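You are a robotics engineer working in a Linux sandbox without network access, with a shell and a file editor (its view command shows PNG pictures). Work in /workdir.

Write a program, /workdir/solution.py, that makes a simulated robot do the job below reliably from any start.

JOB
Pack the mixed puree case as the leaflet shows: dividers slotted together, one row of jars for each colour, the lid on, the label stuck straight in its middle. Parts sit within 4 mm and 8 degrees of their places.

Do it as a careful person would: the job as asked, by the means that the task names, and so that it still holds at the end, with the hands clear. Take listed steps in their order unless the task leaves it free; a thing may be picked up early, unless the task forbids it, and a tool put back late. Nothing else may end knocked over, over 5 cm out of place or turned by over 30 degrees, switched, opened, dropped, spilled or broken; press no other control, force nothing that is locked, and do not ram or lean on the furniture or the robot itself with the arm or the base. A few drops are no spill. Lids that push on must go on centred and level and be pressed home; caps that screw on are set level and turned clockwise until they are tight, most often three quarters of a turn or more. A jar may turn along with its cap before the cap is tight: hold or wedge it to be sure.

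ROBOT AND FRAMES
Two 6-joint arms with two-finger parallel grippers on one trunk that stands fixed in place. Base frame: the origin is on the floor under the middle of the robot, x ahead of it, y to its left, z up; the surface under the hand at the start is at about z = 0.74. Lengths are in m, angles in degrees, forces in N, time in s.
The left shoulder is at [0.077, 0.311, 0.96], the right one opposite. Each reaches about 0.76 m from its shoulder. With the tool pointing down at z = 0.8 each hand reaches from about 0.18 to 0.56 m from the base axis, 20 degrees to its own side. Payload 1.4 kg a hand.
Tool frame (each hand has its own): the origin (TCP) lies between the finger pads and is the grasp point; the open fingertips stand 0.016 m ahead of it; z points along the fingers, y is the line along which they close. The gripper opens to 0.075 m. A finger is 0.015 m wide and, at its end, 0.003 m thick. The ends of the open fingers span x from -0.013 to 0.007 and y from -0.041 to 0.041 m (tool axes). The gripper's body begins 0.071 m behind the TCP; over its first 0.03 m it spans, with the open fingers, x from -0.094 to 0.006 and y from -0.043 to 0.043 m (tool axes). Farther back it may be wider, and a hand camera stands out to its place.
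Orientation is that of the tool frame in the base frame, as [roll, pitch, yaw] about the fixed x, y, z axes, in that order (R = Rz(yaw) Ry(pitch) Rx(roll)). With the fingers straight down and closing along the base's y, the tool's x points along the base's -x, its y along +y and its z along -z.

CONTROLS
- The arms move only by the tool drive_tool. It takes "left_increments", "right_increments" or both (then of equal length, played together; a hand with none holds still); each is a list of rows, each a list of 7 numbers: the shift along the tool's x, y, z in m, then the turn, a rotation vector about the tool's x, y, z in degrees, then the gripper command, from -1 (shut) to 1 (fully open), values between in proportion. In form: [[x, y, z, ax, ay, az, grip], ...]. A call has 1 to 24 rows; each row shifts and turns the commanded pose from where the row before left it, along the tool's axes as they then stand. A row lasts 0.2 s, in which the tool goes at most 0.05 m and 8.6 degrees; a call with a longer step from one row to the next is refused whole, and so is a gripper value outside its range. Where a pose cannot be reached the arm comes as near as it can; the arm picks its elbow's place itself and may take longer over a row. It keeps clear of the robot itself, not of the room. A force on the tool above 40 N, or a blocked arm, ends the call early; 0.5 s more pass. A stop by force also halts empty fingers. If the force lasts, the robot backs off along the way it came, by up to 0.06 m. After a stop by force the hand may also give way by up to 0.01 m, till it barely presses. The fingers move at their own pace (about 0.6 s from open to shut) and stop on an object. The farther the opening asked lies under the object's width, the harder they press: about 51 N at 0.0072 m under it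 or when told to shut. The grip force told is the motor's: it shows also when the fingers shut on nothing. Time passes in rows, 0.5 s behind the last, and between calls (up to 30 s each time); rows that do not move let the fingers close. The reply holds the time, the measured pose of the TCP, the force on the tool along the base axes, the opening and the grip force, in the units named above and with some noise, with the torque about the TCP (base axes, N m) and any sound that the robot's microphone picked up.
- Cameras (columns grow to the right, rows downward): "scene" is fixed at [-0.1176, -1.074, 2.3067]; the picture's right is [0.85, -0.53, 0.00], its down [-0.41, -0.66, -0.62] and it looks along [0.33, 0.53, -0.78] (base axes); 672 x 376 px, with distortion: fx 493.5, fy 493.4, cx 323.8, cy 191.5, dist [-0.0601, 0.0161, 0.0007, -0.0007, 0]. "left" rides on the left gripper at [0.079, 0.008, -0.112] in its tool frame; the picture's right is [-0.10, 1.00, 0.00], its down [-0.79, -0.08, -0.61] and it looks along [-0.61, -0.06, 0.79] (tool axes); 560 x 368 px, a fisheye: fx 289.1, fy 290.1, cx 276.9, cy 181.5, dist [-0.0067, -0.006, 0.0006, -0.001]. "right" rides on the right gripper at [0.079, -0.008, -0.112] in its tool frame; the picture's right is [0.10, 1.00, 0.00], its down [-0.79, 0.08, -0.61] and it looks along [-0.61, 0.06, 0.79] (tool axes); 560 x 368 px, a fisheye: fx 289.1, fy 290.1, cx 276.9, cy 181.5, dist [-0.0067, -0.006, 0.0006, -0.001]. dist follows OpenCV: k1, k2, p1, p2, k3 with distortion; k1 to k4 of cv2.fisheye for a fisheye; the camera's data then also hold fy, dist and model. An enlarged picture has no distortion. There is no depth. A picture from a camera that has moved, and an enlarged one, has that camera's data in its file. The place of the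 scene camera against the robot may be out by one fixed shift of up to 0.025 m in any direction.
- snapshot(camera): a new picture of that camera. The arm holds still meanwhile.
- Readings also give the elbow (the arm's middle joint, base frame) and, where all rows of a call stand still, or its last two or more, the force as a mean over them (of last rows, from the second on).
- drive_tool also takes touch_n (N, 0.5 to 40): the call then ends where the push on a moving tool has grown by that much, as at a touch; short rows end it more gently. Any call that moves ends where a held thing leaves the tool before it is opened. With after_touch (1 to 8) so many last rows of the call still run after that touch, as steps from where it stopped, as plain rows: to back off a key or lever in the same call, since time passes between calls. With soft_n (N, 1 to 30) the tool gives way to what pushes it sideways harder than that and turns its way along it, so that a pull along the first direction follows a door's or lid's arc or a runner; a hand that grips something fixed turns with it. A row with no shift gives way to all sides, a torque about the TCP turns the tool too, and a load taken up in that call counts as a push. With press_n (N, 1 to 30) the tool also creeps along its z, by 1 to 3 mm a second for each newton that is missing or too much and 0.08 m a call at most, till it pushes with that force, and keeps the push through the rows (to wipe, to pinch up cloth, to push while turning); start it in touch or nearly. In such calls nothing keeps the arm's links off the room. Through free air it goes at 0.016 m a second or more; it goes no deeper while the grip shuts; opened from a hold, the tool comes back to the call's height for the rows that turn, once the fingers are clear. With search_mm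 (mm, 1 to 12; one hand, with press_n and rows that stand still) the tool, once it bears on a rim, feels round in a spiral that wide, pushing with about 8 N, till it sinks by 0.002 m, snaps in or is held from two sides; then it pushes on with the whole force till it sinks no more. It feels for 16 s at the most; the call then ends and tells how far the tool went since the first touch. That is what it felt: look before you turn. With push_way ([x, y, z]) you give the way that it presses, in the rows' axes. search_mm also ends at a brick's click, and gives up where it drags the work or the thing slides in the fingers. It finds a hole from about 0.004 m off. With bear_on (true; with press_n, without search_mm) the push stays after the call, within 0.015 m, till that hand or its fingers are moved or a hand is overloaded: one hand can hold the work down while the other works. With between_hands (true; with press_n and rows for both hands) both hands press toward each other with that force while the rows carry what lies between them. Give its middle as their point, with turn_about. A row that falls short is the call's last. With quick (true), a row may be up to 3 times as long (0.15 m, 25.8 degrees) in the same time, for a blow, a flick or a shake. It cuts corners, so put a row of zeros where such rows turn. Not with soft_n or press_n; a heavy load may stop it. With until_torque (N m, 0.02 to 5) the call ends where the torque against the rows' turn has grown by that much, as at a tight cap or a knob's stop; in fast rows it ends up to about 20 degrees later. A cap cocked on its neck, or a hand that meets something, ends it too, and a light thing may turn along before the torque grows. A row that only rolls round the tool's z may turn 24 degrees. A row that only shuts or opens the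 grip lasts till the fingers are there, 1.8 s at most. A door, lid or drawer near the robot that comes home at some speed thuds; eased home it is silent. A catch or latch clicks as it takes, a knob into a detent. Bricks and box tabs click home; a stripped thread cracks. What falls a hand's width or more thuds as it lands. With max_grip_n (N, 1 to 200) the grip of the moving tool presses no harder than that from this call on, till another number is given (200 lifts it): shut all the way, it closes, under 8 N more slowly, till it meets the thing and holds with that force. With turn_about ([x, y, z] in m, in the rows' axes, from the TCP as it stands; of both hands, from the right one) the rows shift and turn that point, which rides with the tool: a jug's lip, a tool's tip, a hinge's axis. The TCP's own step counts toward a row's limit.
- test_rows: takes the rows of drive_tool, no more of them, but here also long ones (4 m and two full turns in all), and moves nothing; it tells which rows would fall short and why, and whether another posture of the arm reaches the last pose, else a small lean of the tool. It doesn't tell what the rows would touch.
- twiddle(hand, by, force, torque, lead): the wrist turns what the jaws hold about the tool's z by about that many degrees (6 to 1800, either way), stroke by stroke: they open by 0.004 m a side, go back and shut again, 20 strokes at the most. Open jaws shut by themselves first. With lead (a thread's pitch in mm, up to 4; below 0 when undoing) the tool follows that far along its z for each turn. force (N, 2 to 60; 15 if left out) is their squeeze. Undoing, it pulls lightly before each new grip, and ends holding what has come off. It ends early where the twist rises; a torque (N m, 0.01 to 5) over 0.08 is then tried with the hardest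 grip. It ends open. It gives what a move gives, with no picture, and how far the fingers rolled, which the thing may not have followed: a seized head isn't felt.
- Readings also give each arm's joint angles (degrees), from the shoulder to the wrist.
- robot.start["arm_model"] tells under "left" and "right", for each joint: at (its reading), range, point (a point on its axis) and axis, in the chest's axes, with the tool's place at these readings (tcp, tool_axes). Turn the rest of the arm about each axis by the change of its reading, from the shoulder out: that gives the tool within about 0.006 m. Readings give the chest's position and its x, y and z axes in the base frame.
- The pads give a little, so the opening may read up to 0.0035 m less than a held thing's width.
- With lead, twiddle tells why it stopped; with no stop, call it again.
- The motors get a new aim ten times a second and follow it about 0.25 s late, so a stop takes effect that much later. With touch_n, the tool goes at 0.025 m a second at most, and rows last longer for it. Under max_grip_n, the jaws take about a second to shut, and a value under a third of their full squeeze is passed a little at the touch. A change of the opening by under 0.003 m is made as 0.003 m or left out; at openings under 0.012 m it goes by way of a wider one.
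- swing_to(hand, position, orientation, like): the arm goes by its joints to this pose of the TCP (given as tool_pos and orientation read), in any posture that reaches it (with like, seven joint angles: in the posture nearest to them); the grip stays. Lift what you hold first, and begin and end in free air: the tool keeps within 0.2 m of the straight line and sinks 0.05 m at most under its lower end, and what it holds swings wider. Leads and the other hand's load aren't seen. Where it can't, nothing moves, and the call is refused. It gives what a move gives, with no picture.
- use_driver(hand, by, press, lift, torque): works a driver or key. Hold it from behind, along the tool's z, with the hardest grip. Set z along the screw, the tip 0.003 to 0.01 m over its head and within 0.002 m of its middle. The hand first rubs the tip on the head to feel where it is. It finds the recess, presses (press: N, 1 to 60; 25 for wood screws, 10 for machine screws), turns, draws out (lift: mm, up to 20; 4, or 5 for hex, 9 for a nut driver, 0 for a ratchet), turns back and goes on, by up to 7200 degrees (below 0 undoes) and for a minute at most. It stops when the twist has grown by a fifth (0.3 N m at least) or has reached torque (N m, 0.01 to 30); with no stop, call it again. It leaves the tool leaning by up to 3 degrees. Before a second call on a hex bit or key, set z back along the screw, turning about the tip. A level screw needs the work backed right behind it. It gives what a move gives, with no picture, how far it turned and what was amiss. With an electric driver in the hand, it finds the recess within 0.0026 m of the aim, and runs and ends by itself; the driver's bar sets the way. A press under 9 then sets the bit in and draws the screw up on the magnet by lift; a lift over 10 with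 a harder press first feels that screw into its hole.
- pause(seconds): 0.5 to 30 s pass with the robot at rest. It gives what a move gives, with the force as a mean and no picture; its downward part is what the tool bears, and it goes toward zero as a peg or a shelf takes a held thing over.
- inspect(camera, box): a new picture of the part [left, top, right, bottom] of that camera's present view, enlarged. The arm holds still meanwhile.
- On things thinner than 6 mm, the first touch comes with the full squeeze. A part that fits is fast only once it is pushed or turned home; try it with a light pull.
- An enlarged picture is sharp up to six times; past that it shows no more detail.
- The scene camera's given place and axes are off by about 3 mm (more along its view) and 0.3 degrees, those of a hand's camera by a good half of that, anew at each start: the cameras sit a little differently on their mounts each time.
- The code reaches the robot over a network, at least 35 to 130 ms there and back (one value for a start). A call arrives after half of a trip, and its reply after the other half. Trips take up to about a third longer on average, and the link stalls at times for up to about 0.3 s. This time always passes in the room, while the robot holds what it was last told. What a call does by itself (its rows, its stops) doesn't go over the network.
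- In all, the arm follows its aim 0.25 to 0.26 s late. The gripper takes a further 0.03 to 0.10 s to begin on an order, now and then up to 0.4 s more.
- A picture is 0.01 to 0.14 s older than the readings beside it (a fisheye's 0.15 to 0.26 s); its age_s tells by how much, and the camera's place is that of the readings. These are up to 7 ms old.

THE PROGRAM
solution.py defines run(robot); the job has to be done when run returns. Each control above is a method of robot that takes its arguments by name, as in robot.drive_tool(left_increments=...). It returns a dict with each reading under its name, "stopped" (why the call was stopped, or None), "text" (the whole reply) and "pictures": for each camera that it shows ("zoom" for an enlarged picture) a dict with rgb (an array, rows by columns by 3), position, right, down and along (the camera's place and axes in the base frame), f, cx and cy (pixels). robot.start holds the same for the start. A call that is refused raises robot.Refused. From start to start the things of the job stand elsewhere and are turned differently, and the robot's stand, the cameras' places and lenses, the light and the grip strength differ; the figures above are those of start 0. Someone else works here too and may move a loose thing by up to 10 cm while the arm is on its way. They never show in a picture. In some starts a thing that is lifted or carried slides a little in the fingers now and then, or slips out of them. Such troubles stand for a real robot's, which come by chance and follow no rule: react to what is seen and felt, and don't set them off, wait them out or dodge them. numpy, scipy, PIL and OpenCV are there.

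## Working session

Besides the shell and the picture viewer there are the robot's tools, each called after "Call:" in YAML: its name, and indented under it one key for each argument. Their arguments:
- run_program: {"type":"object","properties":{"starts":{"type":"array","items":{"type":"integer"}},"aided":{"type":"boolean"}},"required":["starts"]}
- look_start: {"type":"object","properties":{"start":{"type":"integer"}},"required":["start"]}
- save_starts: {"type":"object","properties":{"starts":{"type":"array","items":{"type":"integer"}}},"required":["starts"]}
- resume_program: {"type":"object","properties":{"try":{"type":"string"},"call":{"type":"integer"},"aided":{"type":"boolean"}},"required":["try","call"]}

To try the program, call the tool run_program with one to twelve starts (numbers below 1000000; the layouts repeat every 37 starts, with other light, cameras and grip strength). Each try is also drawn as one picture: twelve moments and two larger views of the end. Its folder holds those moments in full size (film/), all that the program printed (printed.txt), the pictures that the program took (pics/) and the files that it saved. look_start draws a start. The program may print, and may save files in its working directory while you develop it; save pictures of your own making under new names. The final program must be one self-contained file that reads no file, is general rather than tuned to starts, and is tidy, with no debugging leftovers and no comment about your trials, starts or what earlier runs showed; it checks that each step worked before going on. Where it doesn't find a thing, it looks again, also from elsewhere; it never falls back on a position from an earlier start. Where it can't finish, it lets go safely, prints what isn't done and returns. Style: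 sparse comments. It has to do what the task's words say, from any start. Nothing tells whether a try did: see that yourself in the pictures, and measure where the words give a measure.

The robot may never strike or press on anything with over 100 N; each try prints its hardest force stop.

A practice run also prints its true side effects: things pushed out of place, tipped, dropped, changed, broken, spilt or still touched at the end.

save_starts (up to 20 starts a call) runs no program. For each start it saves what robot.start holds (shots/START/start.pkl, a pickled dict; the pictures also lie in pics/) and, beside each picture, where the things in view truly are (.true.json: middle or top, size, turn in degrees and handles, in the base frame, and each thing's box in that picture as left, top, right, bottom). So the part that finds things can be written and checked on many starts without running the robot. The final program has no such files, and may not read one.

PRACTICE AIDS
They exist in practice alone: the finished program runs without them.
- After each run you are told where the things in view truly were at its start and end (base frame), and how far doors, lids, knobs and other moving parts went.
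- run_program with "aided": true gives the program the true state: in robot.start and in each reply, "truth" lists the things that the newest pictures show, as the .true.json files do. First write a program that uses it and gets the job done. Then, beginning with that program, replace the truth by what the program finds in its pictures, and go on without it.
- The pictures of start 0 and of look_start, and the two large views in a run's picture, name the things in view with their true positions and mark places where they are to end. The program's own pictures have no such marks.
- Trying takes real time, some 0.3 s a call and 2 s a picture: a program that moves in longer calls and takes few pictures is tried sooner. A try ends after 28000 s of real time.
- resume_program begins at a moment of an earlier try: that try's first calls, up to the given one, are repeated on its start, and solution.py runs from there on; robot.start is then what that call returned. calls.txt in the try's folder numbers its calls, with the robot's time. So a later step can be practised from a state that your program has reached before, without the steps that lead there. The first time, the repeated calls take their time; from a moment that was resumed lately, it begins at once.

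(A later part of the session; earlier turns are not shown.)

```bash
cd /workdir/src; cat kin.py view.py track.py shot.py
```

```text
import re
from copy import copy
from functools import lru_cache
from itertools import product

import numpy as np
import cv2
from scipy.optimize import linear_sum_assignment
from scipy.spatial import ConvexHull
from scipy.spatial.distance import cdist
from scipy.spatial.transform import Rotation as Rot

SIDE = {'left': 1, 'right': -1}
LO = np.radians([-148, -88, 2, -88, 2, -118])
HI = np.radians([148, 118, 175, 88, 178, 118])
FOLDED = np.radians(155)
FLIP = np.diag([-1., 1, -1])


def rx(a):
    c, s = np.cos(a), np.sin(a)
    return np.array([[1, 0, 0], [0, c, -s], [0, s, c]])


def ry(a):
    c, s = np.cos(a), np.sin(a)
    return np.array([[c, 0, s], [0, 1, 0], [-s, 0, c]])


def rz(a):
    c, s = np.cos(a), np.sin(a)
    return np.array([[c, -s, 0], [s, c, 0], [0, 0, 1]])


def pose(p=(0, 0, 0), R=None):
    T = np.eye(4)
    T[:3, 3] = p
    if R is not None:
        T[:3, :3] = R
    return T


def inv(T):
    return pose(-T[:3, :3].T @ T[:3, 3], T[:3, :3].T)


def apply(T, P):
    return np.asarray(P, float) @ T[:3, :3].T + T[:3, 3]


def rotvec(R):
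    return Rot.from_matrix(R).as_rotvec()


def rotmat(v):
    return cv2.Rodrigues(np.asarray(v, float))[0]


def wrap(a, period=2 * np.pi):
    return (a + period / 2) % period - period / 2


def aim(heading, tilt=0.):
    """Tool axes with level jaws, the fingers leaning from straight down toward the heading."""
    return rz(heading) @ ry(-tilt) @ FLIP


def pinch(heading, dip, roll):
    """Tool axes with one finger above the other, pointing along the heading and down by the dip."""
    return aim(heading, np.pi / 2 - dip) @ rz(roll)


def chain(hand, q):
    """Joint origins, joint axes and the tool's pose."""
    R0 = rz(q[0])
    base = np.array([.06, .3 * SIDE[hand], .96])
    shoulder = base + R0 @ [.02, 0, 0]
    elbow = shoulder + R0 @ ry(q[1]) @ [0, 0, .264]
    wrist = elbow + R0 @ ry(q[1] + q[2] - np.pi / 2) @ [.245, 0, .06]
    R4 = R0 @ ry(q[1] + q[2] + q[3] - np.pi)
    cross = wrist + R4 @ [0, 0, -.074]
    R5 = R4 @ rx(q[4] - np.pi / 2)
    R = R5 @ rz(q[5]) @ FLIP
    origins = np.array([base, shoulder, elbow, wrist, cross, cross])
    axes = np.array([R0[:, 2], R0[:, 1], R0[:, 1], R0[:, 1], R4[:, 0], R5[:, 2]])
    return origins, axes, pose(cross + R @ [.044, 0, .1663], R)


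def fk(hand, q):
    return chain(hand, q)[2]


def ik(hand, T):
    """Joint angles with the elbow up, and the room left to the nearest limit (below 0: out of reach)."""
    w = apply(T, [-.044, 0, -.1663]) - [.06, .3 * SIDE[hand], .96]
    yaw = np.arctan2(w[1], w[0])
    M = rz(-yaw) @ T[:3, :3] @ FLIP
    pitch = np.arctan2(M[0, 2], M[2, 2])
    swing = -np.arcsin(np.clip(M[1, 2], -1, 1))
    roll = np.arctan2(M[1, 0], M[1, 1])
    r = np.hypot(w[0], w[1]) - .02 + .074 * np.sin(pitch)
    h = w[2] + .074 * np.cos(pitch)
    a, b, d = .264, np.hypot(.245, .06), np.hypot(r, h)
    bend = np.arccos(np.clip((d * d - a * a - b * b) / (2 * a * b), -1, 1))
    q1 = np.arctan2(r, h) - np.arctan2(b * np.sin(bend), a + b * np.cos(bend))
    q2 = bend + np.arctan2(.06, .245)
    q = np.array([yaw, q1, q2, pitch + np.pi - q1 - q2, swing + np.pi / 2, roll])
    room = min((q - LO).min(), (HI - q).min(), FOLDED - q2, (bend - .35) / 2 + 10 * min(a + b - d, 0))
    return q, room


class View:
    """A picture with its lens; points are given in the camera's frame."""

    def __init__(self, pic):
        self.raw = np.asarray(pic['rgb'])
        self.h, self.w = self.raw.shape[:2]
        self.f = np.array([pic['f'], pic.get('fy', pic['f'])], float)
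        self.c = np.array([pic['cx'], pic['cy']], float)
        self.model = pic.get('model')
        self.k = np.asarray(pic.get('dist', [0] * 5), float)
        u, _, vt = np.linalg.svd(np.c_[pic['right'], pic['down'], pic['along']])
        self.told = pose(pic['position'], u @ vt)

    def project(self, P):
        P = np.asarray(P, float)
        k = self.k
        if self.model == 'fisheye':
            r = np.hypot(P[..., 0], P[..., 1]) + 1e-12
            t = np.minimum(np.arctan2(r, P[..., 2]), 1.7)
            t2 = t * t
            xy = P[..., :2] * (t * (1 + t2 * (k[0] + t2 * (k[1] + t2 * (k[2] + t2 * k[3])))) / r)[..., None]
        else:
            xy = P[..., :2] / np.maximum(P[..., 2:], 1e-3)
            if self.model == 'radial':
                x, y = xy[..., 0], xy[..., 1]
                r2 = np.minimum(x * x + y * y, 2)
                g = 1 + r2 * (k[0] + r2 * (k[1] + r2 * k[4]))
                xy = np.stack([x * g + 2 * k[2] * x * y + k[3] * (r2 + 2 * x * x),
                               y * g + 2 * k[3] * x * y + k[2] * (r2 + 2 * y * y)], -1)
        return xy * self.f + self.c

    def rays(self, uv):
        want = (np.asarray(uv, float) - self.c) / self.f
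        xy = want.copy()
        for _ in range(6):
            if self.model == 'fisheye':
                t = np.linalg.norm(xy, axis=-1, keepdims=True) + 1e-12
                d = np.concatenate([xy * np.sin(t) / t, np.cos(t)], -1)
            else:
                d = np.concatenate([xy, np.ones_like(xy[..., :1])], -1)
            xy = xy + want - (self.project(d) - self.c) / self.f
        return d / np.linalg.norm(d, axis=-1, keepdims=True)


def sample(img, uv):
    uv = np.asarray(uv, np.float32)
    flat = uv.reshape(-1, 2)
    pad = -len(flat) % 512
    flat = np.concatenate([flat, np.zeros((pad, 2), np.float32)]).reshape(-1, 512, 2)
    out = cv2.remap(img, flat, None, cv2.INTER_LINEAR, borderMode=cv2.BORDER_REPLICATE)
    out = out.reshape(-1, *img.shape[2:])
    return out[:len(out) - pad].reshape(*uv.shape[:-1], *img.shape[2:])


def edge(a, b, side, channel=0, width=0., step=.005):
    """Samples on a line: point, tangent, the way to the brighter side, channel, ridge width."""
    a, b = np.asarray(a, float), np.asarray(b, float)
    n = max(2, int(np.linalg.norm(b - a) / step))
    P = a + (b - a) * ((np.arange(n) + .5) / n)[:, None]
    rest = np.r_[(b - a) / np.linalg.norm(b - a), side, channel, width]
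    return np.c_[P, np.tile(rest, (n, 1))]


def nudge(T, d):
    """Shift and turn a pose in its own frame."""
    return T @ pose(d[:3], rotmat(d[3:]))


def profiles(view, T, E, maps, free, reach):
    """Edge strength across each visible sample, and how a change of pose moves the sample."""
    P = E[:, :3]
    uv = view.project(apply(T, P))
    along = view.project(apply(T, P + 1e-4 * E[:, 3:6])) - uv
    across = view.project(apply(T, P + 1e-4 * E[:, 6:9])) - uv
    along /= np.linalg.norm(along, axis=1, keepdims=True) + 1e-12
    normal = np.c_[-along[:, 1], along[:, 0]]
    scale = (normal * across).sum(1)
    normal *= np.where(scale < 0, -1, 1)[:, None]
    seen = (uv > 2).all(1) & (uv < [view.w - 3, view.h - 3]).all(1) & (sample(free, uv) > .99)
    seen &= apply(T, P)[:, 2] > .01
    E, P, uv, along, normal, scale = E[seen], P[seen], uv[seen], along[seen], normal[seen], abs(scale[seen])
    if len(E) < 4:
        return None
    offs = np.arange(-reach, reach + .1, .5)
    grid = uv[:, None] + offs[None, :, None] * normal[:, None]
    half = np.maximum(E[:, 10] * scale * 5e3, np.where(E[:, 10] > 0, .9, 0))[:, None, None] * normal[:, None]
    score = np.zeros(grid.shape[:2])
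    for c, img in enumerate(maps):
        m = E[:, 9] == c
        if not m.any():
            continue
        n, t = normal[m, None], 1.5 * along[m, None]

        def rise(g):
            return sum(sample(img, g + n + k * t) - sample(img, g - n + k * t) for k in (-1, 0, 1)) / 3
        up, down = rise(grid[m] - half[m]), -rise(grid[m] + half[m])
        ridge = np.sqrt(np.maximum(up, 0) * np.maximum(down, 0))
        score[m] = np.where(E[m, 10:] > 0, ridge, up)
    score *= sample(free, grid) > .99
    J = np.stack([((view.project(apply(nudge(T, d), P)) - uv) * normal).sum(1) for d in np.eye(6) * 1e-5], 1) / 1e-5
    return np.maximum(score, 0), J, seen


def track(view, T, E, maps, free, cov, strong=.25, noise=1., slack=1.):
    """Fit a model's pose in the camera to the picture's edges, given its likely pose and spread."""
    rng = np.random.default_rng(0)
    L = np.linalg.cholesky(cov + 1e-12 * np.eye(6))
    got = profiles(view, T, E, maps, free, 1)
    if got is None:
        return None
    spread = np.percentile(np.linalg.norm(got[1] @ L, axis=1), 80)
    reach = int(np.clip(3 * spread, 4, 40))
    z = np.zeros(6)
    if reach > 4:
        score, J, _ = profiles(view, T, E, maps, free, reach)
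        score = np.minimum(score / strong, 1.5).astype(np.float32)
        pick = slice(None, None, max(1, len(J) // 120))
        score, A = score[pick], 2 * (J @ L)[pick]
        Z = rng.normal(size=(2500, 6)) * 1.3
        for blur in (reach / 8, reach / 12, reach / 18, 1., .7, .5):
            blur = max(blur, .5)
            soft = cv2.dilate(score, np.ones((1, 2 * int(blur * 1.5) + 1), np.uint8))
            soft = np.pad(cv2.GaussianBlur(soft, (0, 1), 2 * blur), ((0, 0), (1, 1)))
            at = np.clip(np.rint(Z @ A.T).astype(int) + 2 * reach + 1, 0, 4 * reach + 2)
            value = soft[np.arange(len(A)), at].mean(1) - .004 * (Z ** 2).sum(1)
            best = Z[np.argsort(-value)[:50]]
            z = best[0]
            stir = np.linalg.cholesky(np.linalg.inv(A.T @ A / len(A) / (2 * blur) ** 2 * 6 + 4 * np.eye(6)))
            Z = np.r_[best, best[rng.integers(50, size=1500)] + rng.normal(size=(1500, 6)) @ stir.T]
    d = L @ z
    for reach, tol in ((4, 1.5), (3, 1.), (2, .7), (2, .7)):
        got = profiles(view, nudge(T, d), E, maps, free, reach + 1)
        if got is None:
            return None
        score, J, seen = got
        offs = np.arange(-reach - 1, reach + 1.1, .5)
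        k = np.argmax((score * np.exp(-.5 * (offs / (1.5 * reach)) ** 2))[:, 1:-1], 1) + 1
        i = np.arange(len(k))
        for _ in range(2):
            k = np.clip(k + (score[i, k + 1] > score[i, k]) - 1 * (score[i, k - 1] > score[i, k]), 1, len(offs) - 2)
        a, b, c = score[i, k - 1], score[i, k], score[i, k + 1]
        miss = offs[k] + np.clip(.25 * (a - c) / np.minimum(a - 2 * b + c, -1e-9), -.5, .5)
        clear = np.clip(b / strong * 2 - .6, 0, 1) * (b >= np.maximum(a, c))
        A, z0 = J @ L, np.linalg.solve(L, d)
        dz = np.zeros(6)
        for _ in range(5):
            w = clear / (1 + ((miss - A @ dz) / tol / slack) ** 2) ** 2 / noise ** 2
            H = A.T @ (w[:, None] * A) + np.eye(6)
            dz = np.linalg.solve(H, A.T @ (w * miss) - z0)
        d = L @ (z0 + dz)
    miss = miss - A @ dz
    good = np.zeros(len(E), bool)
    good[seen] = (clear > .5) & (abs(miss) < slack)
    info = J.T @ (w[:, None] * J)
    return {'T': nudge(T, d), 'info': info, 'pull': np.linalg.solve(info + 1e-3 * np.eye(6), J.T @ (w * miss)),
            'cov': L @ np.linalg.inv(H) @ L.T, 'good': good, 'seen': seen, 'shift': d, 'miss': miss,
            'share': good.sum() / seen.sum(), 'count': int(good.sum()), 'odd': np.linalg.norm(z0 + dz)}


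def finger_outline(half):
    """Corners of one finger (tool axes) at half an opening."""
    return np.array([[x, half + y, z] for z, back, thick in FINGER for x, y in ((.006, 0), (.006, thick), (back, 0), (back, thick * .6))])


FINGER = [(.016, -.008, .003), (.005, -.016, .005), (-.005, -.022, .0075), (-.015, -.028, .0105),
          (-.03, -.037, .0165), (-.045, -.055, .022), (-.062, -.09, .025)]
OUTLINE_SHIFT = [.0001, -.0004, -.0025]


class Shot(View):
    """A hand camera's picture with colour maps, and the part of it that the hand leaves free."""

    def __init__(self, pic, arm):
        super().__init__(pic)
        self.hand, self.arm, self.link = arm.hand, arm, arm.link()
        self.free = np.ones((self.h, self.w), np.float32)
        for side in (1, -1):
            self.hide(apply(inv(self.mount), finger_outline(arm.opening / 2) * [1, side, 1]), 5)
        self.hide(apply(inv(self.mount), [[x, y, z] for x in (-.094, .006) for y in np.linspace(-.05, .05, 7)
                                          for z in (-.064, -.11)]), 5)
        if self.model == 'fisheye':
            u, v = np.meshgrid(np.arange(self.w) - self.c[0], np.arange(self.h) - self.c[1])
            self.free[np.hypot(u, v) > 1.02 * self.f[0]] = 0
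        rgb = cv2.GaussianBlur(self.raw.astype(np.float32), (0, 0), .6)
        px = rgb[::3, ::3][self.free[::3, ::3] > 0]
        grey = np.full(3, 110, np.float32)
        for limit in (.3, .15):
            n = px / grey
            plain = (np.ptp(n, axis=1) < limit * n.max(1)) & (px.mean(1) > 45) & (px.max(1) < 235)
            if plain.sum() > 50:
                tint = np.median(px[plain] / px[plain].mean(1, keepdims=True), axis=0)
                grey = 110 * tint
        self.rgb = rgb / grey
        self.hide_arm(arm.partner)
        log = np.log(self.rgb + .08)
        self.rg, self.gb = log[..., 0] - log[..., 1], log[..., 1] - log[..., 2]
        self.blue = np.ascontiguousarray(self.rgb[..., 2])
        self.looks = {}

    @property
    def mount(self):
        return self.arm.mount

    def hide(self, P, margin):
        hull = cv2.convexHull(np.clip(self.project(P), -2000, 2000).astype(np.int32))
        cv2.fillPoly(self.free, [hull], 0)
        cv2.polylines(self.free, [hull], True, 0, 2 * margin)

    def hide_arm(self, arm):
        balls = np.r_[carry(arm.tool(), hand_balls(arm.hand, round(arm.opening * 1000))), arm_balls(arm.hand, arm.link())]
        P = apply(inv(self.camera()), balls[:, :3])
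        sizes = self.f[0] * (balls[:, 3] + .004) / np.linalg.norm(P, axis=1)
        for (u, v), size in zip(self.project(P[P[:, 2] > .02]), sizes[P[:, 2] > .02]):
            cv2.circle(self.free, (int(u), int(v)), int(size), 0, -1)

    def camera(self):
        return true_tool(self.hand, self.link, self.arm.err) @ self.mount

    def in_sight(self, Q):
        uv = self.project(Q)
        inside = (Q[..., 2] > .01) & (uv > 0).all(-1) & (uv < [self.w - 1, self.h - 1]).all(-1)
        return uv, inside & (sample(self.free, uv) > .99)

    def at(self, img, P):
        """A map's values at points in the room, and whether each is in sight."""
        uv, seen = self.in_sight(apply(inv(self.camera()), P))
        return sample(img, uv), seen

    def colour(self, name):
        """How much each pixel has a named look, from 0 to 1."""
        if name not in self.looks:
            rg, gb = self.rg, self.gb
            margin = {'purple': lambda: np.minimum(-gb - .2, rg - .08),
                      'green': lambda: np.minimum(gb - .22, -rg - .2),
                      'orange': lambda: np.minimum(rg - .44, gb - .25),
                      'brown': lambda: np.minimum(np.minimum(rg - .08, .46 - rg), gb - .2),
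                      'teal': lambda: np.minimum(-rg - .13, .2 - abs(gb)),
                      'tinted': lambda: np.hypot(rg, gb) - .27,
                      'white': lambda: np.log(self.rgb.min(2) + .08) / 16,
                      'line': lambda: cv2.morphologyEx(self.blue, cv2.MORPH_TOPHAT, np.ones((9, 9))) / 4 - .07}[name]()
            self.looks[name] = np.clip(.5 + margin / .12, 0, 1)
        return self.looks[name]


def true_mount(shots):
    """The camera's pose on the hand, from the outline of the open fingers in some pictures."""
    E = []
    for s in (1, -1):
        for (z0, b0, t0), (z1, b1, t1) in zip(FINGER[:4], FINGER[1:]):
            E.append(edge([.006, s * (.0375 + t0), z0], [.006, s * (.0375 + t1), z1], [0, s, 0], step=.002))
            E.append(edge([b0, s * .0375, z0], [b1, s * .0375, z1], [0, -s, 0], step=.002))
    E = np.concatenate(E)
    E[:, :3] += OUTLINE_SHIFT
    grey = np.median([shot.rgb.mean(2) for shot in shots], 0)
    fit = track(shots[0], inv(shots[0].mount), E, [grey], np.ones_like(grey), np.diag([3, 3, 3, 3, 3, 3]) ** 2 * 1e-6, .15, slack=1.5)
    LOG('mount', shots[0].hand, fit)
    return inv(fit['T']) if fit and fit['share'] > .7 else shots[0].mount


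def slide(before, after, T, P, maps):
    """How a held thing at T (tool axes) has slid between the pads, from its points P in two pictures."""
    def values(shot, blur, moves):
        uv = shot.project(np.array([apply(inv(shot.mount) @ move(*m) @ T, P) for m in moves]))
        v = np.hstack([sample(cv2.GaussianBlur(m, (0, 0), blur) - cv2.GaussianBlur(m, (0, 0), 3 * blur), uv) for m in maps(shot)])
        v = np.tanh(v / .08)
        return v / (np.linalg.norm(v, axis=1, keepdims=True) + 1e-6)

    def move(down, across, turn):
        return pose([-.004, 0, .008], ry(turn)) @ pose([.004, 0, -.008] - down * T[:3, 2] + across * np.cross([0, 1, 0], T[:3, 2]))
    P = P[before.in_sight(apply(inv(before.mount) @ T, P))[1]]
    best, grid = np.array([.002, 0, 0]), np.mgrid[-5:8, -1:2, -10:11].reshape(3, -1).T * [.001, .0006, .03]
    for blur, span in ((1.3, 1), (.8, .2)):
        moves = np.r_[[[0, 0, 0]], best + span * grid]
        match = values(after, blur, moves) @ values(before, blur, moves[:1])[0]
        best = moves[np.argmax(match - .015 * np.hypot(1, np.linalg.norm(moves / [.003, .0005, .04], axis=1)))]
    LOG('slide', best * [1e3, 1e3, 57.3], match[0], match.max())
    if match.max() < .35:
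        return None
    return move(*best) @ T if match.max() > match[0] + .04 else T
```

```bash
cd /workdir/src; cat arm.py world.py find.py room.py
```

```text
class Trouble(RuntimeError):
    pass


class Caught(Trouble):
    pass


def reading(reply, hand):
    return pose(reply[hand + '_tool_pos'], Rot.from_euler('xyz', reply[hand + '_orientation'], degrees=True).as_matrix())


def shortfall(reply):
    """Why a call did not get to its end; the joints' usual lag doesn't count."""
    lags = re.findall(r'short by ([\d.]+) m and ([\d.]+) degrees', reply['text'])
    if 'would meet' in reply['text'] or any(float(way) > .015 or float(turn) > 8 for way, turn in lags):
        return 'a pose is out of reach'
    return reply['stopped']


def difference(A, B):
    """The nudge that takes pose A to pose B."""
    M = inv(A) @ B
    return np.r_[M[:3, 3], rotvec(M[:3, :3])]


def between(A, B, s):
    return nudge(A, s * difference(A, B))


def shifted(T, d):
    return pose(T[:3, 3] + d, T[:3, :3])


def true_tool(hand, q, err):
    """The tool's pose with the errors of stand, joints and hand mount."""
    base = pose([.06, .3 * SIDE[hand], .96])
    return nudge(nudge(base, err[:6]) @ inv(base) @ fk(hand, q + err[6:12]), err[12:])


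def torques(hand, q, load, own=1):
    """What the weights of a load and of the arm itself ask of each joint."""
    origins, axes, T = chain(hand, q)
    masses = ((origins[2], 1.1 * own, 2), (origins[3], .72 * own, 3), (origins[4], .62 * own, 4),
              (apply(T, [-.03, 0, -.09]), .7 * own, 6), (T[:3, 3], load, 6))
    return sum(9.81 * mass * np.cross(axes, P - origins)[:, 2] * (np.arange(6) < n) for P, mass, n in masses)


class Arm:
    PLAY = np.radians([.15, .08, .02, .03, .11, .09])
    GIVE = np.radians([0, .06, .02, .35, .3, 0])
    DEAD = np.radians([.03, .05, .05, .08, .08, .15])
    STIFF = np.array([80., 80, 80, 35, 35, 35])

    def __init__(self, robot, hand):
        self.robot, self.hand = robot, hand
        self.friction = np.radians([.35, 1.1, .65, .62, .62, .6])
        self.bias = np.radians([0, 0, -.4, .2, 0, 0])
        self.err = np.zeros(18)
        self.cmd = reading(robot.start, hand)
        self.mount = inv(self.cmd) @ View(robot.start['pictures'][hand]).told
        self.q = ik(hand, self.cmd)[0]
        self.play = np.zeros(6)
        self.way = np.zeros(6)
        self.opening = robot.start[hand + '_opening']
        self.grip, self.synced = 1., False
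        self.held = self.in_hand = self.came = self.first = self.partner = None

    def load(self):
        return self.held.weight if self.held else 0

    def flex(self, q):
        return -self.GIVE * torques(self.hand, q, self.load())

    def link(self):
        return self.q + self.play + self.flex(self.q)

    def tool(self):
        return true_tool(self.hand, self.link(), self.err)

    def solve(self, T):
        """Link angles that truly put the tool at T, and the room left to the limits."""
        guess = T
        for _ in range(4):
            q, room = ik(self.hand, guess)
            guess = guess @ inv(true_tool(self.hand, q, self.err)) @ T
        return q, room

    def sag(self, q):
        return torques(self.hand, q, self.load(), 0) / self.STIFF

    def take(self, reply):
        q = ik(self.hand, reading(reply, self.hand))[0]
        self.q, self.play = q, np.clip(self.play - (q - self.q), -self.PLAY, self.PLAY)
        self.opening = reply[self.hand + '_opening']

    def send(self, poses, still=1, **options):
        rows, at = [], self.cmd
        for T in poses:
            d = difference(at, T)
            n = int(max(np.linalg.norm(d[:3]) / .049, np.linalg.norm(d[3:]) / .148)) + 1
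            for k in range(n):
                step = difference(between(at, T, k / n), between(at, T, (k + 1) / n))
                rows.append([*map(float, step[:3]), *map(float, np.degrees(step[3:])), self.grip])
            at = T
        rows += [[0.] * 6 + [self.grip]] * still
        for k in range(0, len(rows), 24):
            reply = self.robot.drive_tool(**{self.hand + '_increments': rows[k:k + 24]}, **options)
            why = shortfall(reply)
            self.synced &= 'out of reach' not in reply['text']
            LOG('text', [line for line in reply['text'].splitlines() if re.search('reach|sound|hear|stopped|thud|click', line)])
            if self.held and (reply[self.hand + '_opening'] < .5 * self.held.width or 'left the tool' in str(why)):
                LOG('note', 'lost', self.held.name, why)
                why, self.held = f'the {self.held.name} slipped out', None
            if why:
                self.take(reply)
                self.cmd, self.synced = reading(reply, self.hand), False
                self.way[:] = 0
                LOG('stopped', self.hand, why)
                raise Trouble(why)
        self.cmd = at
        self.partner.take(reply)
        return reply

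    def sync(self):
        """Make the commanded pose known again; needs free air."""
        T = fk(self.hand, self.q)
        angles = Rot.from_matrix(T[:3, :3]).as_euler('xyz', degrees=True)
        try:
            reply = self.robot.swing_to(hand=self.hand, position=T[:3, 3].tolist(), orientation=angles.tolist())
        except self.robot.Refused:
            return
        self.take(reply)
        self.cmd, self.synced = T, True
        self.way[:] = 0

    def relax(self):
        """Stop pushing against whatever holds the hand back."""
        self.take(self.send([fk(self.hand, self.q + self.bias + self.sag(self.q))]))
        self.way[:] = 0

    def follow(self, path, still=1):
        """Run through link angles, leading each joint by its friction and play."""
        q, play, way = self.q.copy(), self.play.copy(), self.way.copy()
        lead = ik(self.hand, self.cmd)[0] - q - self.sag(q)
        poses, turned = [], np.array([q, play])
        for link in path:
            link = link - self.flex(link)
            e = link - q - play
            go = abs(e) > self.DEAD
            sign = np.sign(e)
            care = np.where((sign != way) & (len(path) == 1), .75, 1)
            lead = np.where(go, self.bias + sign * self.friction * care, lead)
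            if not poses and len(path) > 1 and (go & (sign != way)).any():
                poses.append(fk(self.hand, q + lead + self.sag(q)))
            turned = np.where(go & (sign != way), [q, play], turned)
            play = np.where(go, -sign * self.PLAY, play)
            q = np.where(go, link - play, q)
            way = np.where(go, sign, way)
            poses.append(fk(self.hand, np.clip(q + lead + self.sag(q), LO + .005, HI - .005)))
        far = abs(q - self.q).max() > .08
        reply = self.send(poses, still)
        self.q, self.play = turned
        self.take(reply)
        self.way = way
        short = (q - self.q) * go * (care == 1)
        if abs(short).max() > .1:
            self.synced = False
        short = np.clip(short, -.012, .012) * .6 if far else np.clip(short, -.006, .006) * .3
        self.bias += short
        self.friction = np.clip(self.friction + .2 * short * way, .003, .028)

    def miss(self, T, point=(0, 0, 0)):
        """How far a point of the tool is from where pose T has it, and the turn between them."""
        now = self.tool()
        return apply(T, point) - apply(now, point), np.linalg.norm(difference(now, T)[3:])

    def settle(self, T, tol=.001, point=(0, 0, 0), tries=6):
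        for _ in range(tries):
            d, turn = self.miss(T, point)
            if np.linalg.norm(d * [1, 1, .5]) < tol and turn < 10 * tol:
                return True
            self.follow(self.links([T]))
        return False

    def sink(self, goal, start, end, point, step=.003):
        """Go down along goal(height) in small, corrected steps; gives the height where the hand stays."""
        height, idle, waits = start, 0, 0
        d = self.miss(goal(height), point)[0]
        while idle < 3 and height - d[2] > end + .001:
            last = height - d[2]
            waits = waits + 1 if np.hypot(*d[:2]) > .0015 and waits < 2 and d[2] > -.003 else 0
            height = max(min(height - step * (not waits), last), last - .006, end - .002)
            self.follow(self.links([goal(height)]))
            d = self.miss(goal(height), point)[0]
            idle = idle + 1 if height - d[2] > last - .001 and d[2] < -.002 else 0
            LOG('sink', '%.1f' % ((height - d[2]) * 1e3), d * 1e3)
        return height - d[2]

    def through(self, stops, pace=.02, still=1):
        """Go along straight lines, by about the pace in each row."""
        poses = []
        for A, B in zip([self.tool()] + stops, stops):
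            d = difference(A, B)
            n = int(max(np.linalg.norm(d[:3]) / pace, np.linalg.norm(d[3:]) / min(.1, 6 * pace))) + 1
            poses += [between(A, B, (k + 1) / n) for k in range(n)]
        self.follow(self.links(poses), still)

    def line(self, T, pace=.02, still=1):
        self.through([T], pace, still)

    def links(self, poses):
        solved = [self.solve(T) for T in poses]
        if min(room for _, room in solved) < -.1:
            raise Trouble('a pose is out of reach')
        return [q for q, _ in solved]

    def fingers(self, width, force=None, rows=2):
        self.grip = float(np.clip(2 * width / .075 - 1, -1, 1))
        self.take(self.send([], rows, **({'max_grip_n': force} if force else {})))
        return self.opening


def seen_from(T, spread):
    """The spread of a pose T in its own axes, given that of the frame which carries it."""
    R, p = T[:3, :3].T, T[:3, 3]
    A = np.block([[R, -R @ np.cross(np.eye(3), p)], [np.zeros((3, 3)), R]])
    return A @ spread @ A.T


class Calibration:
    """One filter over both arms' hidden errors and the places of the things they look at."""
    JITTER = np.diag([.0004] * 3 + [.0012] * 3) ** 2

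    def __init__(self, arms):
        self.arms = arms
        self.slots = {'left': 0, 'right': 18}
        spread = [.01] * 3 + [.012, .025, .008] + [.008, .015, .015, .045, .025, .01] + [.003] * 3 + [.005, .005, .04]
        self.x = np.zeros(36)
        self.P = np.diag(spread * 2) ** 2
        for hand in arms:
            for p in ([.35, .1, .85], [.35, .5, .85], [.5, .3, .85]):
                q = ik(hand, pose(np.multiply(p, [1, SIDE[hand], 1]), aim(0, .2)))[0]
                H = self.slopes(lambda x: true_tool(hand, q, self.errors(hand, x)), self.own(hand))[:3]
                self.P -= self.P @ H.T @ np.linalg.solve(H @ self.P @ H.T + np.eye(3) * .012 ** 2, H @ self.P)

    def own(self, hand):
        return list(range(self.slots[hand], self.slots[hand] + 18))

    def errors(self, hand, x):
        return x[self.slots[hand]:self.slots[hand] + 18]

    def slopes(self, f, which, x=None):
        x = self.x if x is None else x
        T, H = f(x), np.zeros((6, len(x)))
        for i in which:
            y = x.copy()
            y[i] += 1e-5
            M = inv(T) @ f(y)
            H[:, i] = np.r_[M[:3, 3], M[2, 1], M[0, 2], M[1, 0]] / 1e-5
        return H

    def put(self, name, T, spread=.02, turn=.1, height=0.):
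        """Start anew on where a thing stands."""
        if name not in self.slots:
            self.slots[name] = len(self.x)
            self.x = np.r_[self.x, np.zeros(4)]
            self.P = np.pad(self.P, (0, 4))
        i = self.slots[name]
        self.x[i:i + 4] = *T[:3, 3], np.arctan2(T[1, 0], T[0, 0])
        self.P[i:i + 4] = self.P[:, i:i + 4] = 0
        self.P[i:i + 4, i:i + 4] = np.diag([spread, spread, height + 1e-5, turn]) ** 2

    def loosen(self, name, spread=.002, turn=.015):
        i = self.slots[name]
        self.P[i:i + 4, i:i + 4] += np.diag([spread, spread, 0, turn]) ** 2

    def place(self, name, x=None):
        x = self.x if x is None else x
        i = self.slots[name]
        return pose(x[i:i + 3], rz(x[i + 3]))

    def relative(self, shot, name):
        def f(x):
            return inv(true_tool(shot.hand, shot.link, self.errors(shot.hand, x)) @ shot.mount) @ self.place(name, x)
        return f, self.own(shot.hand) + list(range(self.slots[name], self.slots[name] + 4))

    def expect(self, shot, name):
        f, which = self.relative(shot, name)
        H, T = self.slopes(f, which), f(self.x)
        return T, H @ self.P @ H.T + seen_from(T, self.JITTER)

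    def learn(self, shot, name, fit):
        f, which = self.relative(shot, name)
        seen = fit['T']
        noise = np.linalg.inv(fit['info'] + 1e-3 * np.eye(6)) + seen_from(seen, self.JITTER)
        x = self.x.copy()
        for _ in range(3):
            H = self.slopes(f, which, x)
            gain = self.P @ H.T @ np.linalg.inv(H @ self.P @ H.T + noise)
            x = self.x + gain @ (difference(f(x), seen) + fit['pull'] + H @ (x - self.x))
        self.x = x
        self.P = self.P - gain @ H @ self.P
        self.P = (self.P + self.P.T) / 2
        own = self.own(shot.hand)
        self.P[own, own] += np.array([5e-5] * 3 + [1.5e-4] * 9 + [5e-5] * 3 + [1.5e-4] * 3) ** 2
        for hand, arm in self.arms.items():
            arm.err = self.errors(hand, x)


TABLE = .74
CELL = .003


def floor_grid(z, box):
    x, y = np.meshgrid(np.arange(box[0], box[1], CELL), np.arange(box[2], box[3], CELL), indexing='ij')
    return np.stack([x, y, np.full_like(x, z)], -1)


def peaks(score, count, apart):
    score = score.copy()
    for _ in range(count):
        i, j = np.unravel_index(np.argmax(score), score.shape)
        yield i, j, score[i, j]
        cv2.circle(score, (int(j), int(i)), int(apart / CELL), -9, -1)


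def search(shot, z, pattern, yaws, near=None):
    """Likely places of a flat pattern: (look, weight, rectangles as x0, x1, y0, y1) at height z."""
    P = floor_grid(z, (.1, .95, -.8, .7))
    maps = {}
    for look, _, _ in pattern:
        value, seen = shot.at(shot.colour(look), P)
        maps[look] = ((2 * value - 1) * seen).astype(np.float32)
    n = int(max(np.hypot(*np.abs(np.reshape(r, (2, 2))).max(1)) for _, _, rects in pattern for r in rects) / CELL) + 1
    u, v = np.mgrid[-n:n + 1, -n:n + 1] * CELL
    scores = []
    for yaw in yaws:
        x, y = u * np.cos(yaw) + v * np.sin(yaw), v * np.cos(yaw) - u * np.sin(yaw)
        kernels = dict.fromkeys(maps, 0)
        for look, weight, rects in pattern:
            inside = np.any([(x >= r[0]) & (x <= r[1]) & (y >= r[2]) & (y <= r[3]) for r in rects], 0)
            kernels[look] = kernels[look] + weight * inside / inside.sum()
        scores.append(sum(cv2.filter2D(maps[k], -1, kernels[k].astype(np.float32), borderType=cv2.BORDER_CONSTANT)
                          for k in maps))
    scores = np.array(scores) / sum(abs(weight) for _, weight, _ in pattern)
    if near is not None:
        scores *= np.linalg.norm(P[..., :2] - near, axis=-1) < .14
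    return [(score, pose([*P[i, j, :2], TABLE], rz(yaws[np.argmax(scores[:, i, j])])))
            for i, j, score in peaks(scores.max(0), 5, .025)]


def mirrored(*rects):
    return [r for x0, x1, y0, y1 in rects for r in ((x0, x1, y0, y1), (-x1, -x0, -y1, -y0))]


CASE_PATTERN = [('tinted', 1, [(-.1, .1, -.07, .07)]),
                ('tinted', 1, mirrored((-.105, .105, .068, .079), (.095, .107, -.078, .078))),
                ('tinted', -1.5, mirrored((-.12, .12, .087, .1), (.116, .13, -.09, .09))),
                ('line', 1.5, mirrored((-.11, .11, .083, .089), (.113, .12, -.085, .085)))]
LID_PATTERN = [('brown', 1, [(-.12, .12, -.06, .06)]), ('teal', 2, mirrored((-.12, .12, .07, .09))),
               ('teal', -.5, mirrored((.13, .15, -.09, .09))), ('brown', -.7, mirrored((.13, .15, -.06, .06)))]
RACK = [(-.06, .115), (-.03, .115), (0, .0825), (.03, .0825), (.06, .0825)]
LABEL_PATTERN = [('white', 1, [(-.035, .035, -.035, .035)]),
                 ('white', -1, mirrored((-.045, .045, .042, .052), (.042, .049, -.045, .045)))]


@lru_cache(None)
def hand_balls(hand, millimetres):
    """Spheres (x, y, z, radius) that cover the hand at an opening, in the tool's frame."""
    levels, backs, thicks = np.array(FINGER[::-1]).T
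    balls = []
    for z in (.016, .012, .007, .002, -.003, -.009, -.016, -.024, -.033, -.043, -.053, -.063):
        back, thick = np.interp(z, levels, backs), np.interp(z, levels, thicks)
        for s in np.linspace(0, 1, 3 + int(-back / .012)):
            balls += [[.006 + s * (back - .006), side * (millimetres / 2000 + y), z, 0]
                      for side in (1, -1) for y in (0, thick * (1 - .4 * s))]
    balls += [[x, y, z, .008] for x in np.linspace(-.086, -.002, 7) for y in np.linspace(-.038, .038, 7) for z in (-.077, -.095)]
    balls += [[x, .008 * SIDE[hand], z, r] for x, z, r in ((.079, -.112, .02), (.088, -.124, .022), (.06, -.13, .018),
                                                          (.04, -.135, .018), (.02, -.135, .018))]
    return np.array(balls + [[-.044, 0, -.125, .04], [-.044, 0, -.166, .04]])


def outline_balls(solids):
    """Points on the edges of some blocks."""
    points = []
    for centre, half in solids:
        for axis in range(3):
            line = np.linspace(-1, 1, int(half[axis] / .006) + 2)
            points += [centre + half * np.roll([s, u, v], axis) for s in line for u in (1, -1) for v in (1, -1)]
    return np.c_[points, np.zeros(len(points))]


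def carry(T, balls):
    return np.c_[apply(T, balls[:, :3]), balls[:, 3]]


def thinned(balls):
    return balls[(np.arange(len(balls)) % 4 == 0) | (balls[:, 3] > .01)]


def arm_balls(hand, q):
    """Spheres that cover the upper arm, the forearm and the wrist's motors."""
    (_, shoulder, elbow, wrist, cross, _), axes, _ = chain(hand, q)
    along = rz(q[0]) @ ry(q[1] + q[2] - np.pi / 2)[:, 0]
    limbs = [np.linspace(shoulder, elbow, 5)[1:], np.linspace(wrist - .2 * along, wrist + .015 * along, 6)]
    motors = [cross + .035 * axes[4], cross + .07 * axes[4], (wrist + cross) / 2 + .045 * axes[4]]
    return np.r_[np.c_[np.concatenate(limbs), [.044] * 10], np.c_[motors, [.035] * 3]]


def ball_gap(A, B):
    return (cdist(A[:, :3], B[:, :3]) - A[:, 3:] - B[:, 3]).min()


def shoulder_gap(hand, balls):
    return (np.hypot(balls[:, 0] - .06, balls[:, 1] - .3 * SIDE[hand]) - balls[:, 3]).min() - .09


class Room:
    """What stands around a hand: blocks, jars and the other arm."""

    def __init__(self, blocks, jars, balls):
        self.turns = np.array([T[:3, :3] for T, _ in blocks])
        self.centres = np.array([apply(T, solid[0]) for T, solid in blocks])
        self.halves = np.array([solid[1] for _, solid in blocks])
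        self.jars, self.balls = np.reshape(jars, (-1, 3)), np.reshape(balls, (-1, 4))

    def distances(self, P):
        """From each point to the nearest block or jar."""
        d = abs((P - self.centres[:, None]) @ self.turns) - self.halves[:, None]
        near = (np.linalg.norm(np.maximum(d, 0), axis=2) + np.minimum(d.max(2), 0)).min(0)
        low = P[:, 2] < .9
        d = P[low] - self.jars[:, None]
        for radius, height in ((.0255, .052), (.022, .068)) if d.size else ():
            out, up = np.hypot(d[..., 0], d[..., 1]) - radius, d[..., 2] - height
            d_jars = np.hypot(np.maximum(out, 0), np.maximum(up, 0)) + np.minimum(np.maximum(out, up), 0)
            near[low] = np.minimum(near[low], d_jars.min(0))
        return near

    def gap(self, balls, floor=TABLE):
        gap = (np.minimum(self.distances(balls[:, :3]), balls[:, 2] - floor) - balls[:, 3]).min()
        return min(gap, ball_gap(thinned(balls), self.balls) - .018) if len(self.balls) else gap

    def hides(self, eye, P):
        """Which points lie behind a block or a jar."""
        rays = (eye - P) / np.linalg.norm(eye - P, axis=1, keepdims=True)
        Q = P + np.arange(.008, .16, .006)[:, None, None] * rays
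        return (self.distances(Q.reshape(-1, 3)) < .002).reshape(-1, len(P)).any(0)

    def shows(self, eye, P):
        """Whether the other arm leaves the view of a point open."""
        ray = np.c_[np.linspace(eye, P, 12)[:-2], np.linspace(.01, .025, 10)]
        return not len(self.balls) or ball_gap(ray, self.balls[self.balls[:, 3] > 0]) > 0
```

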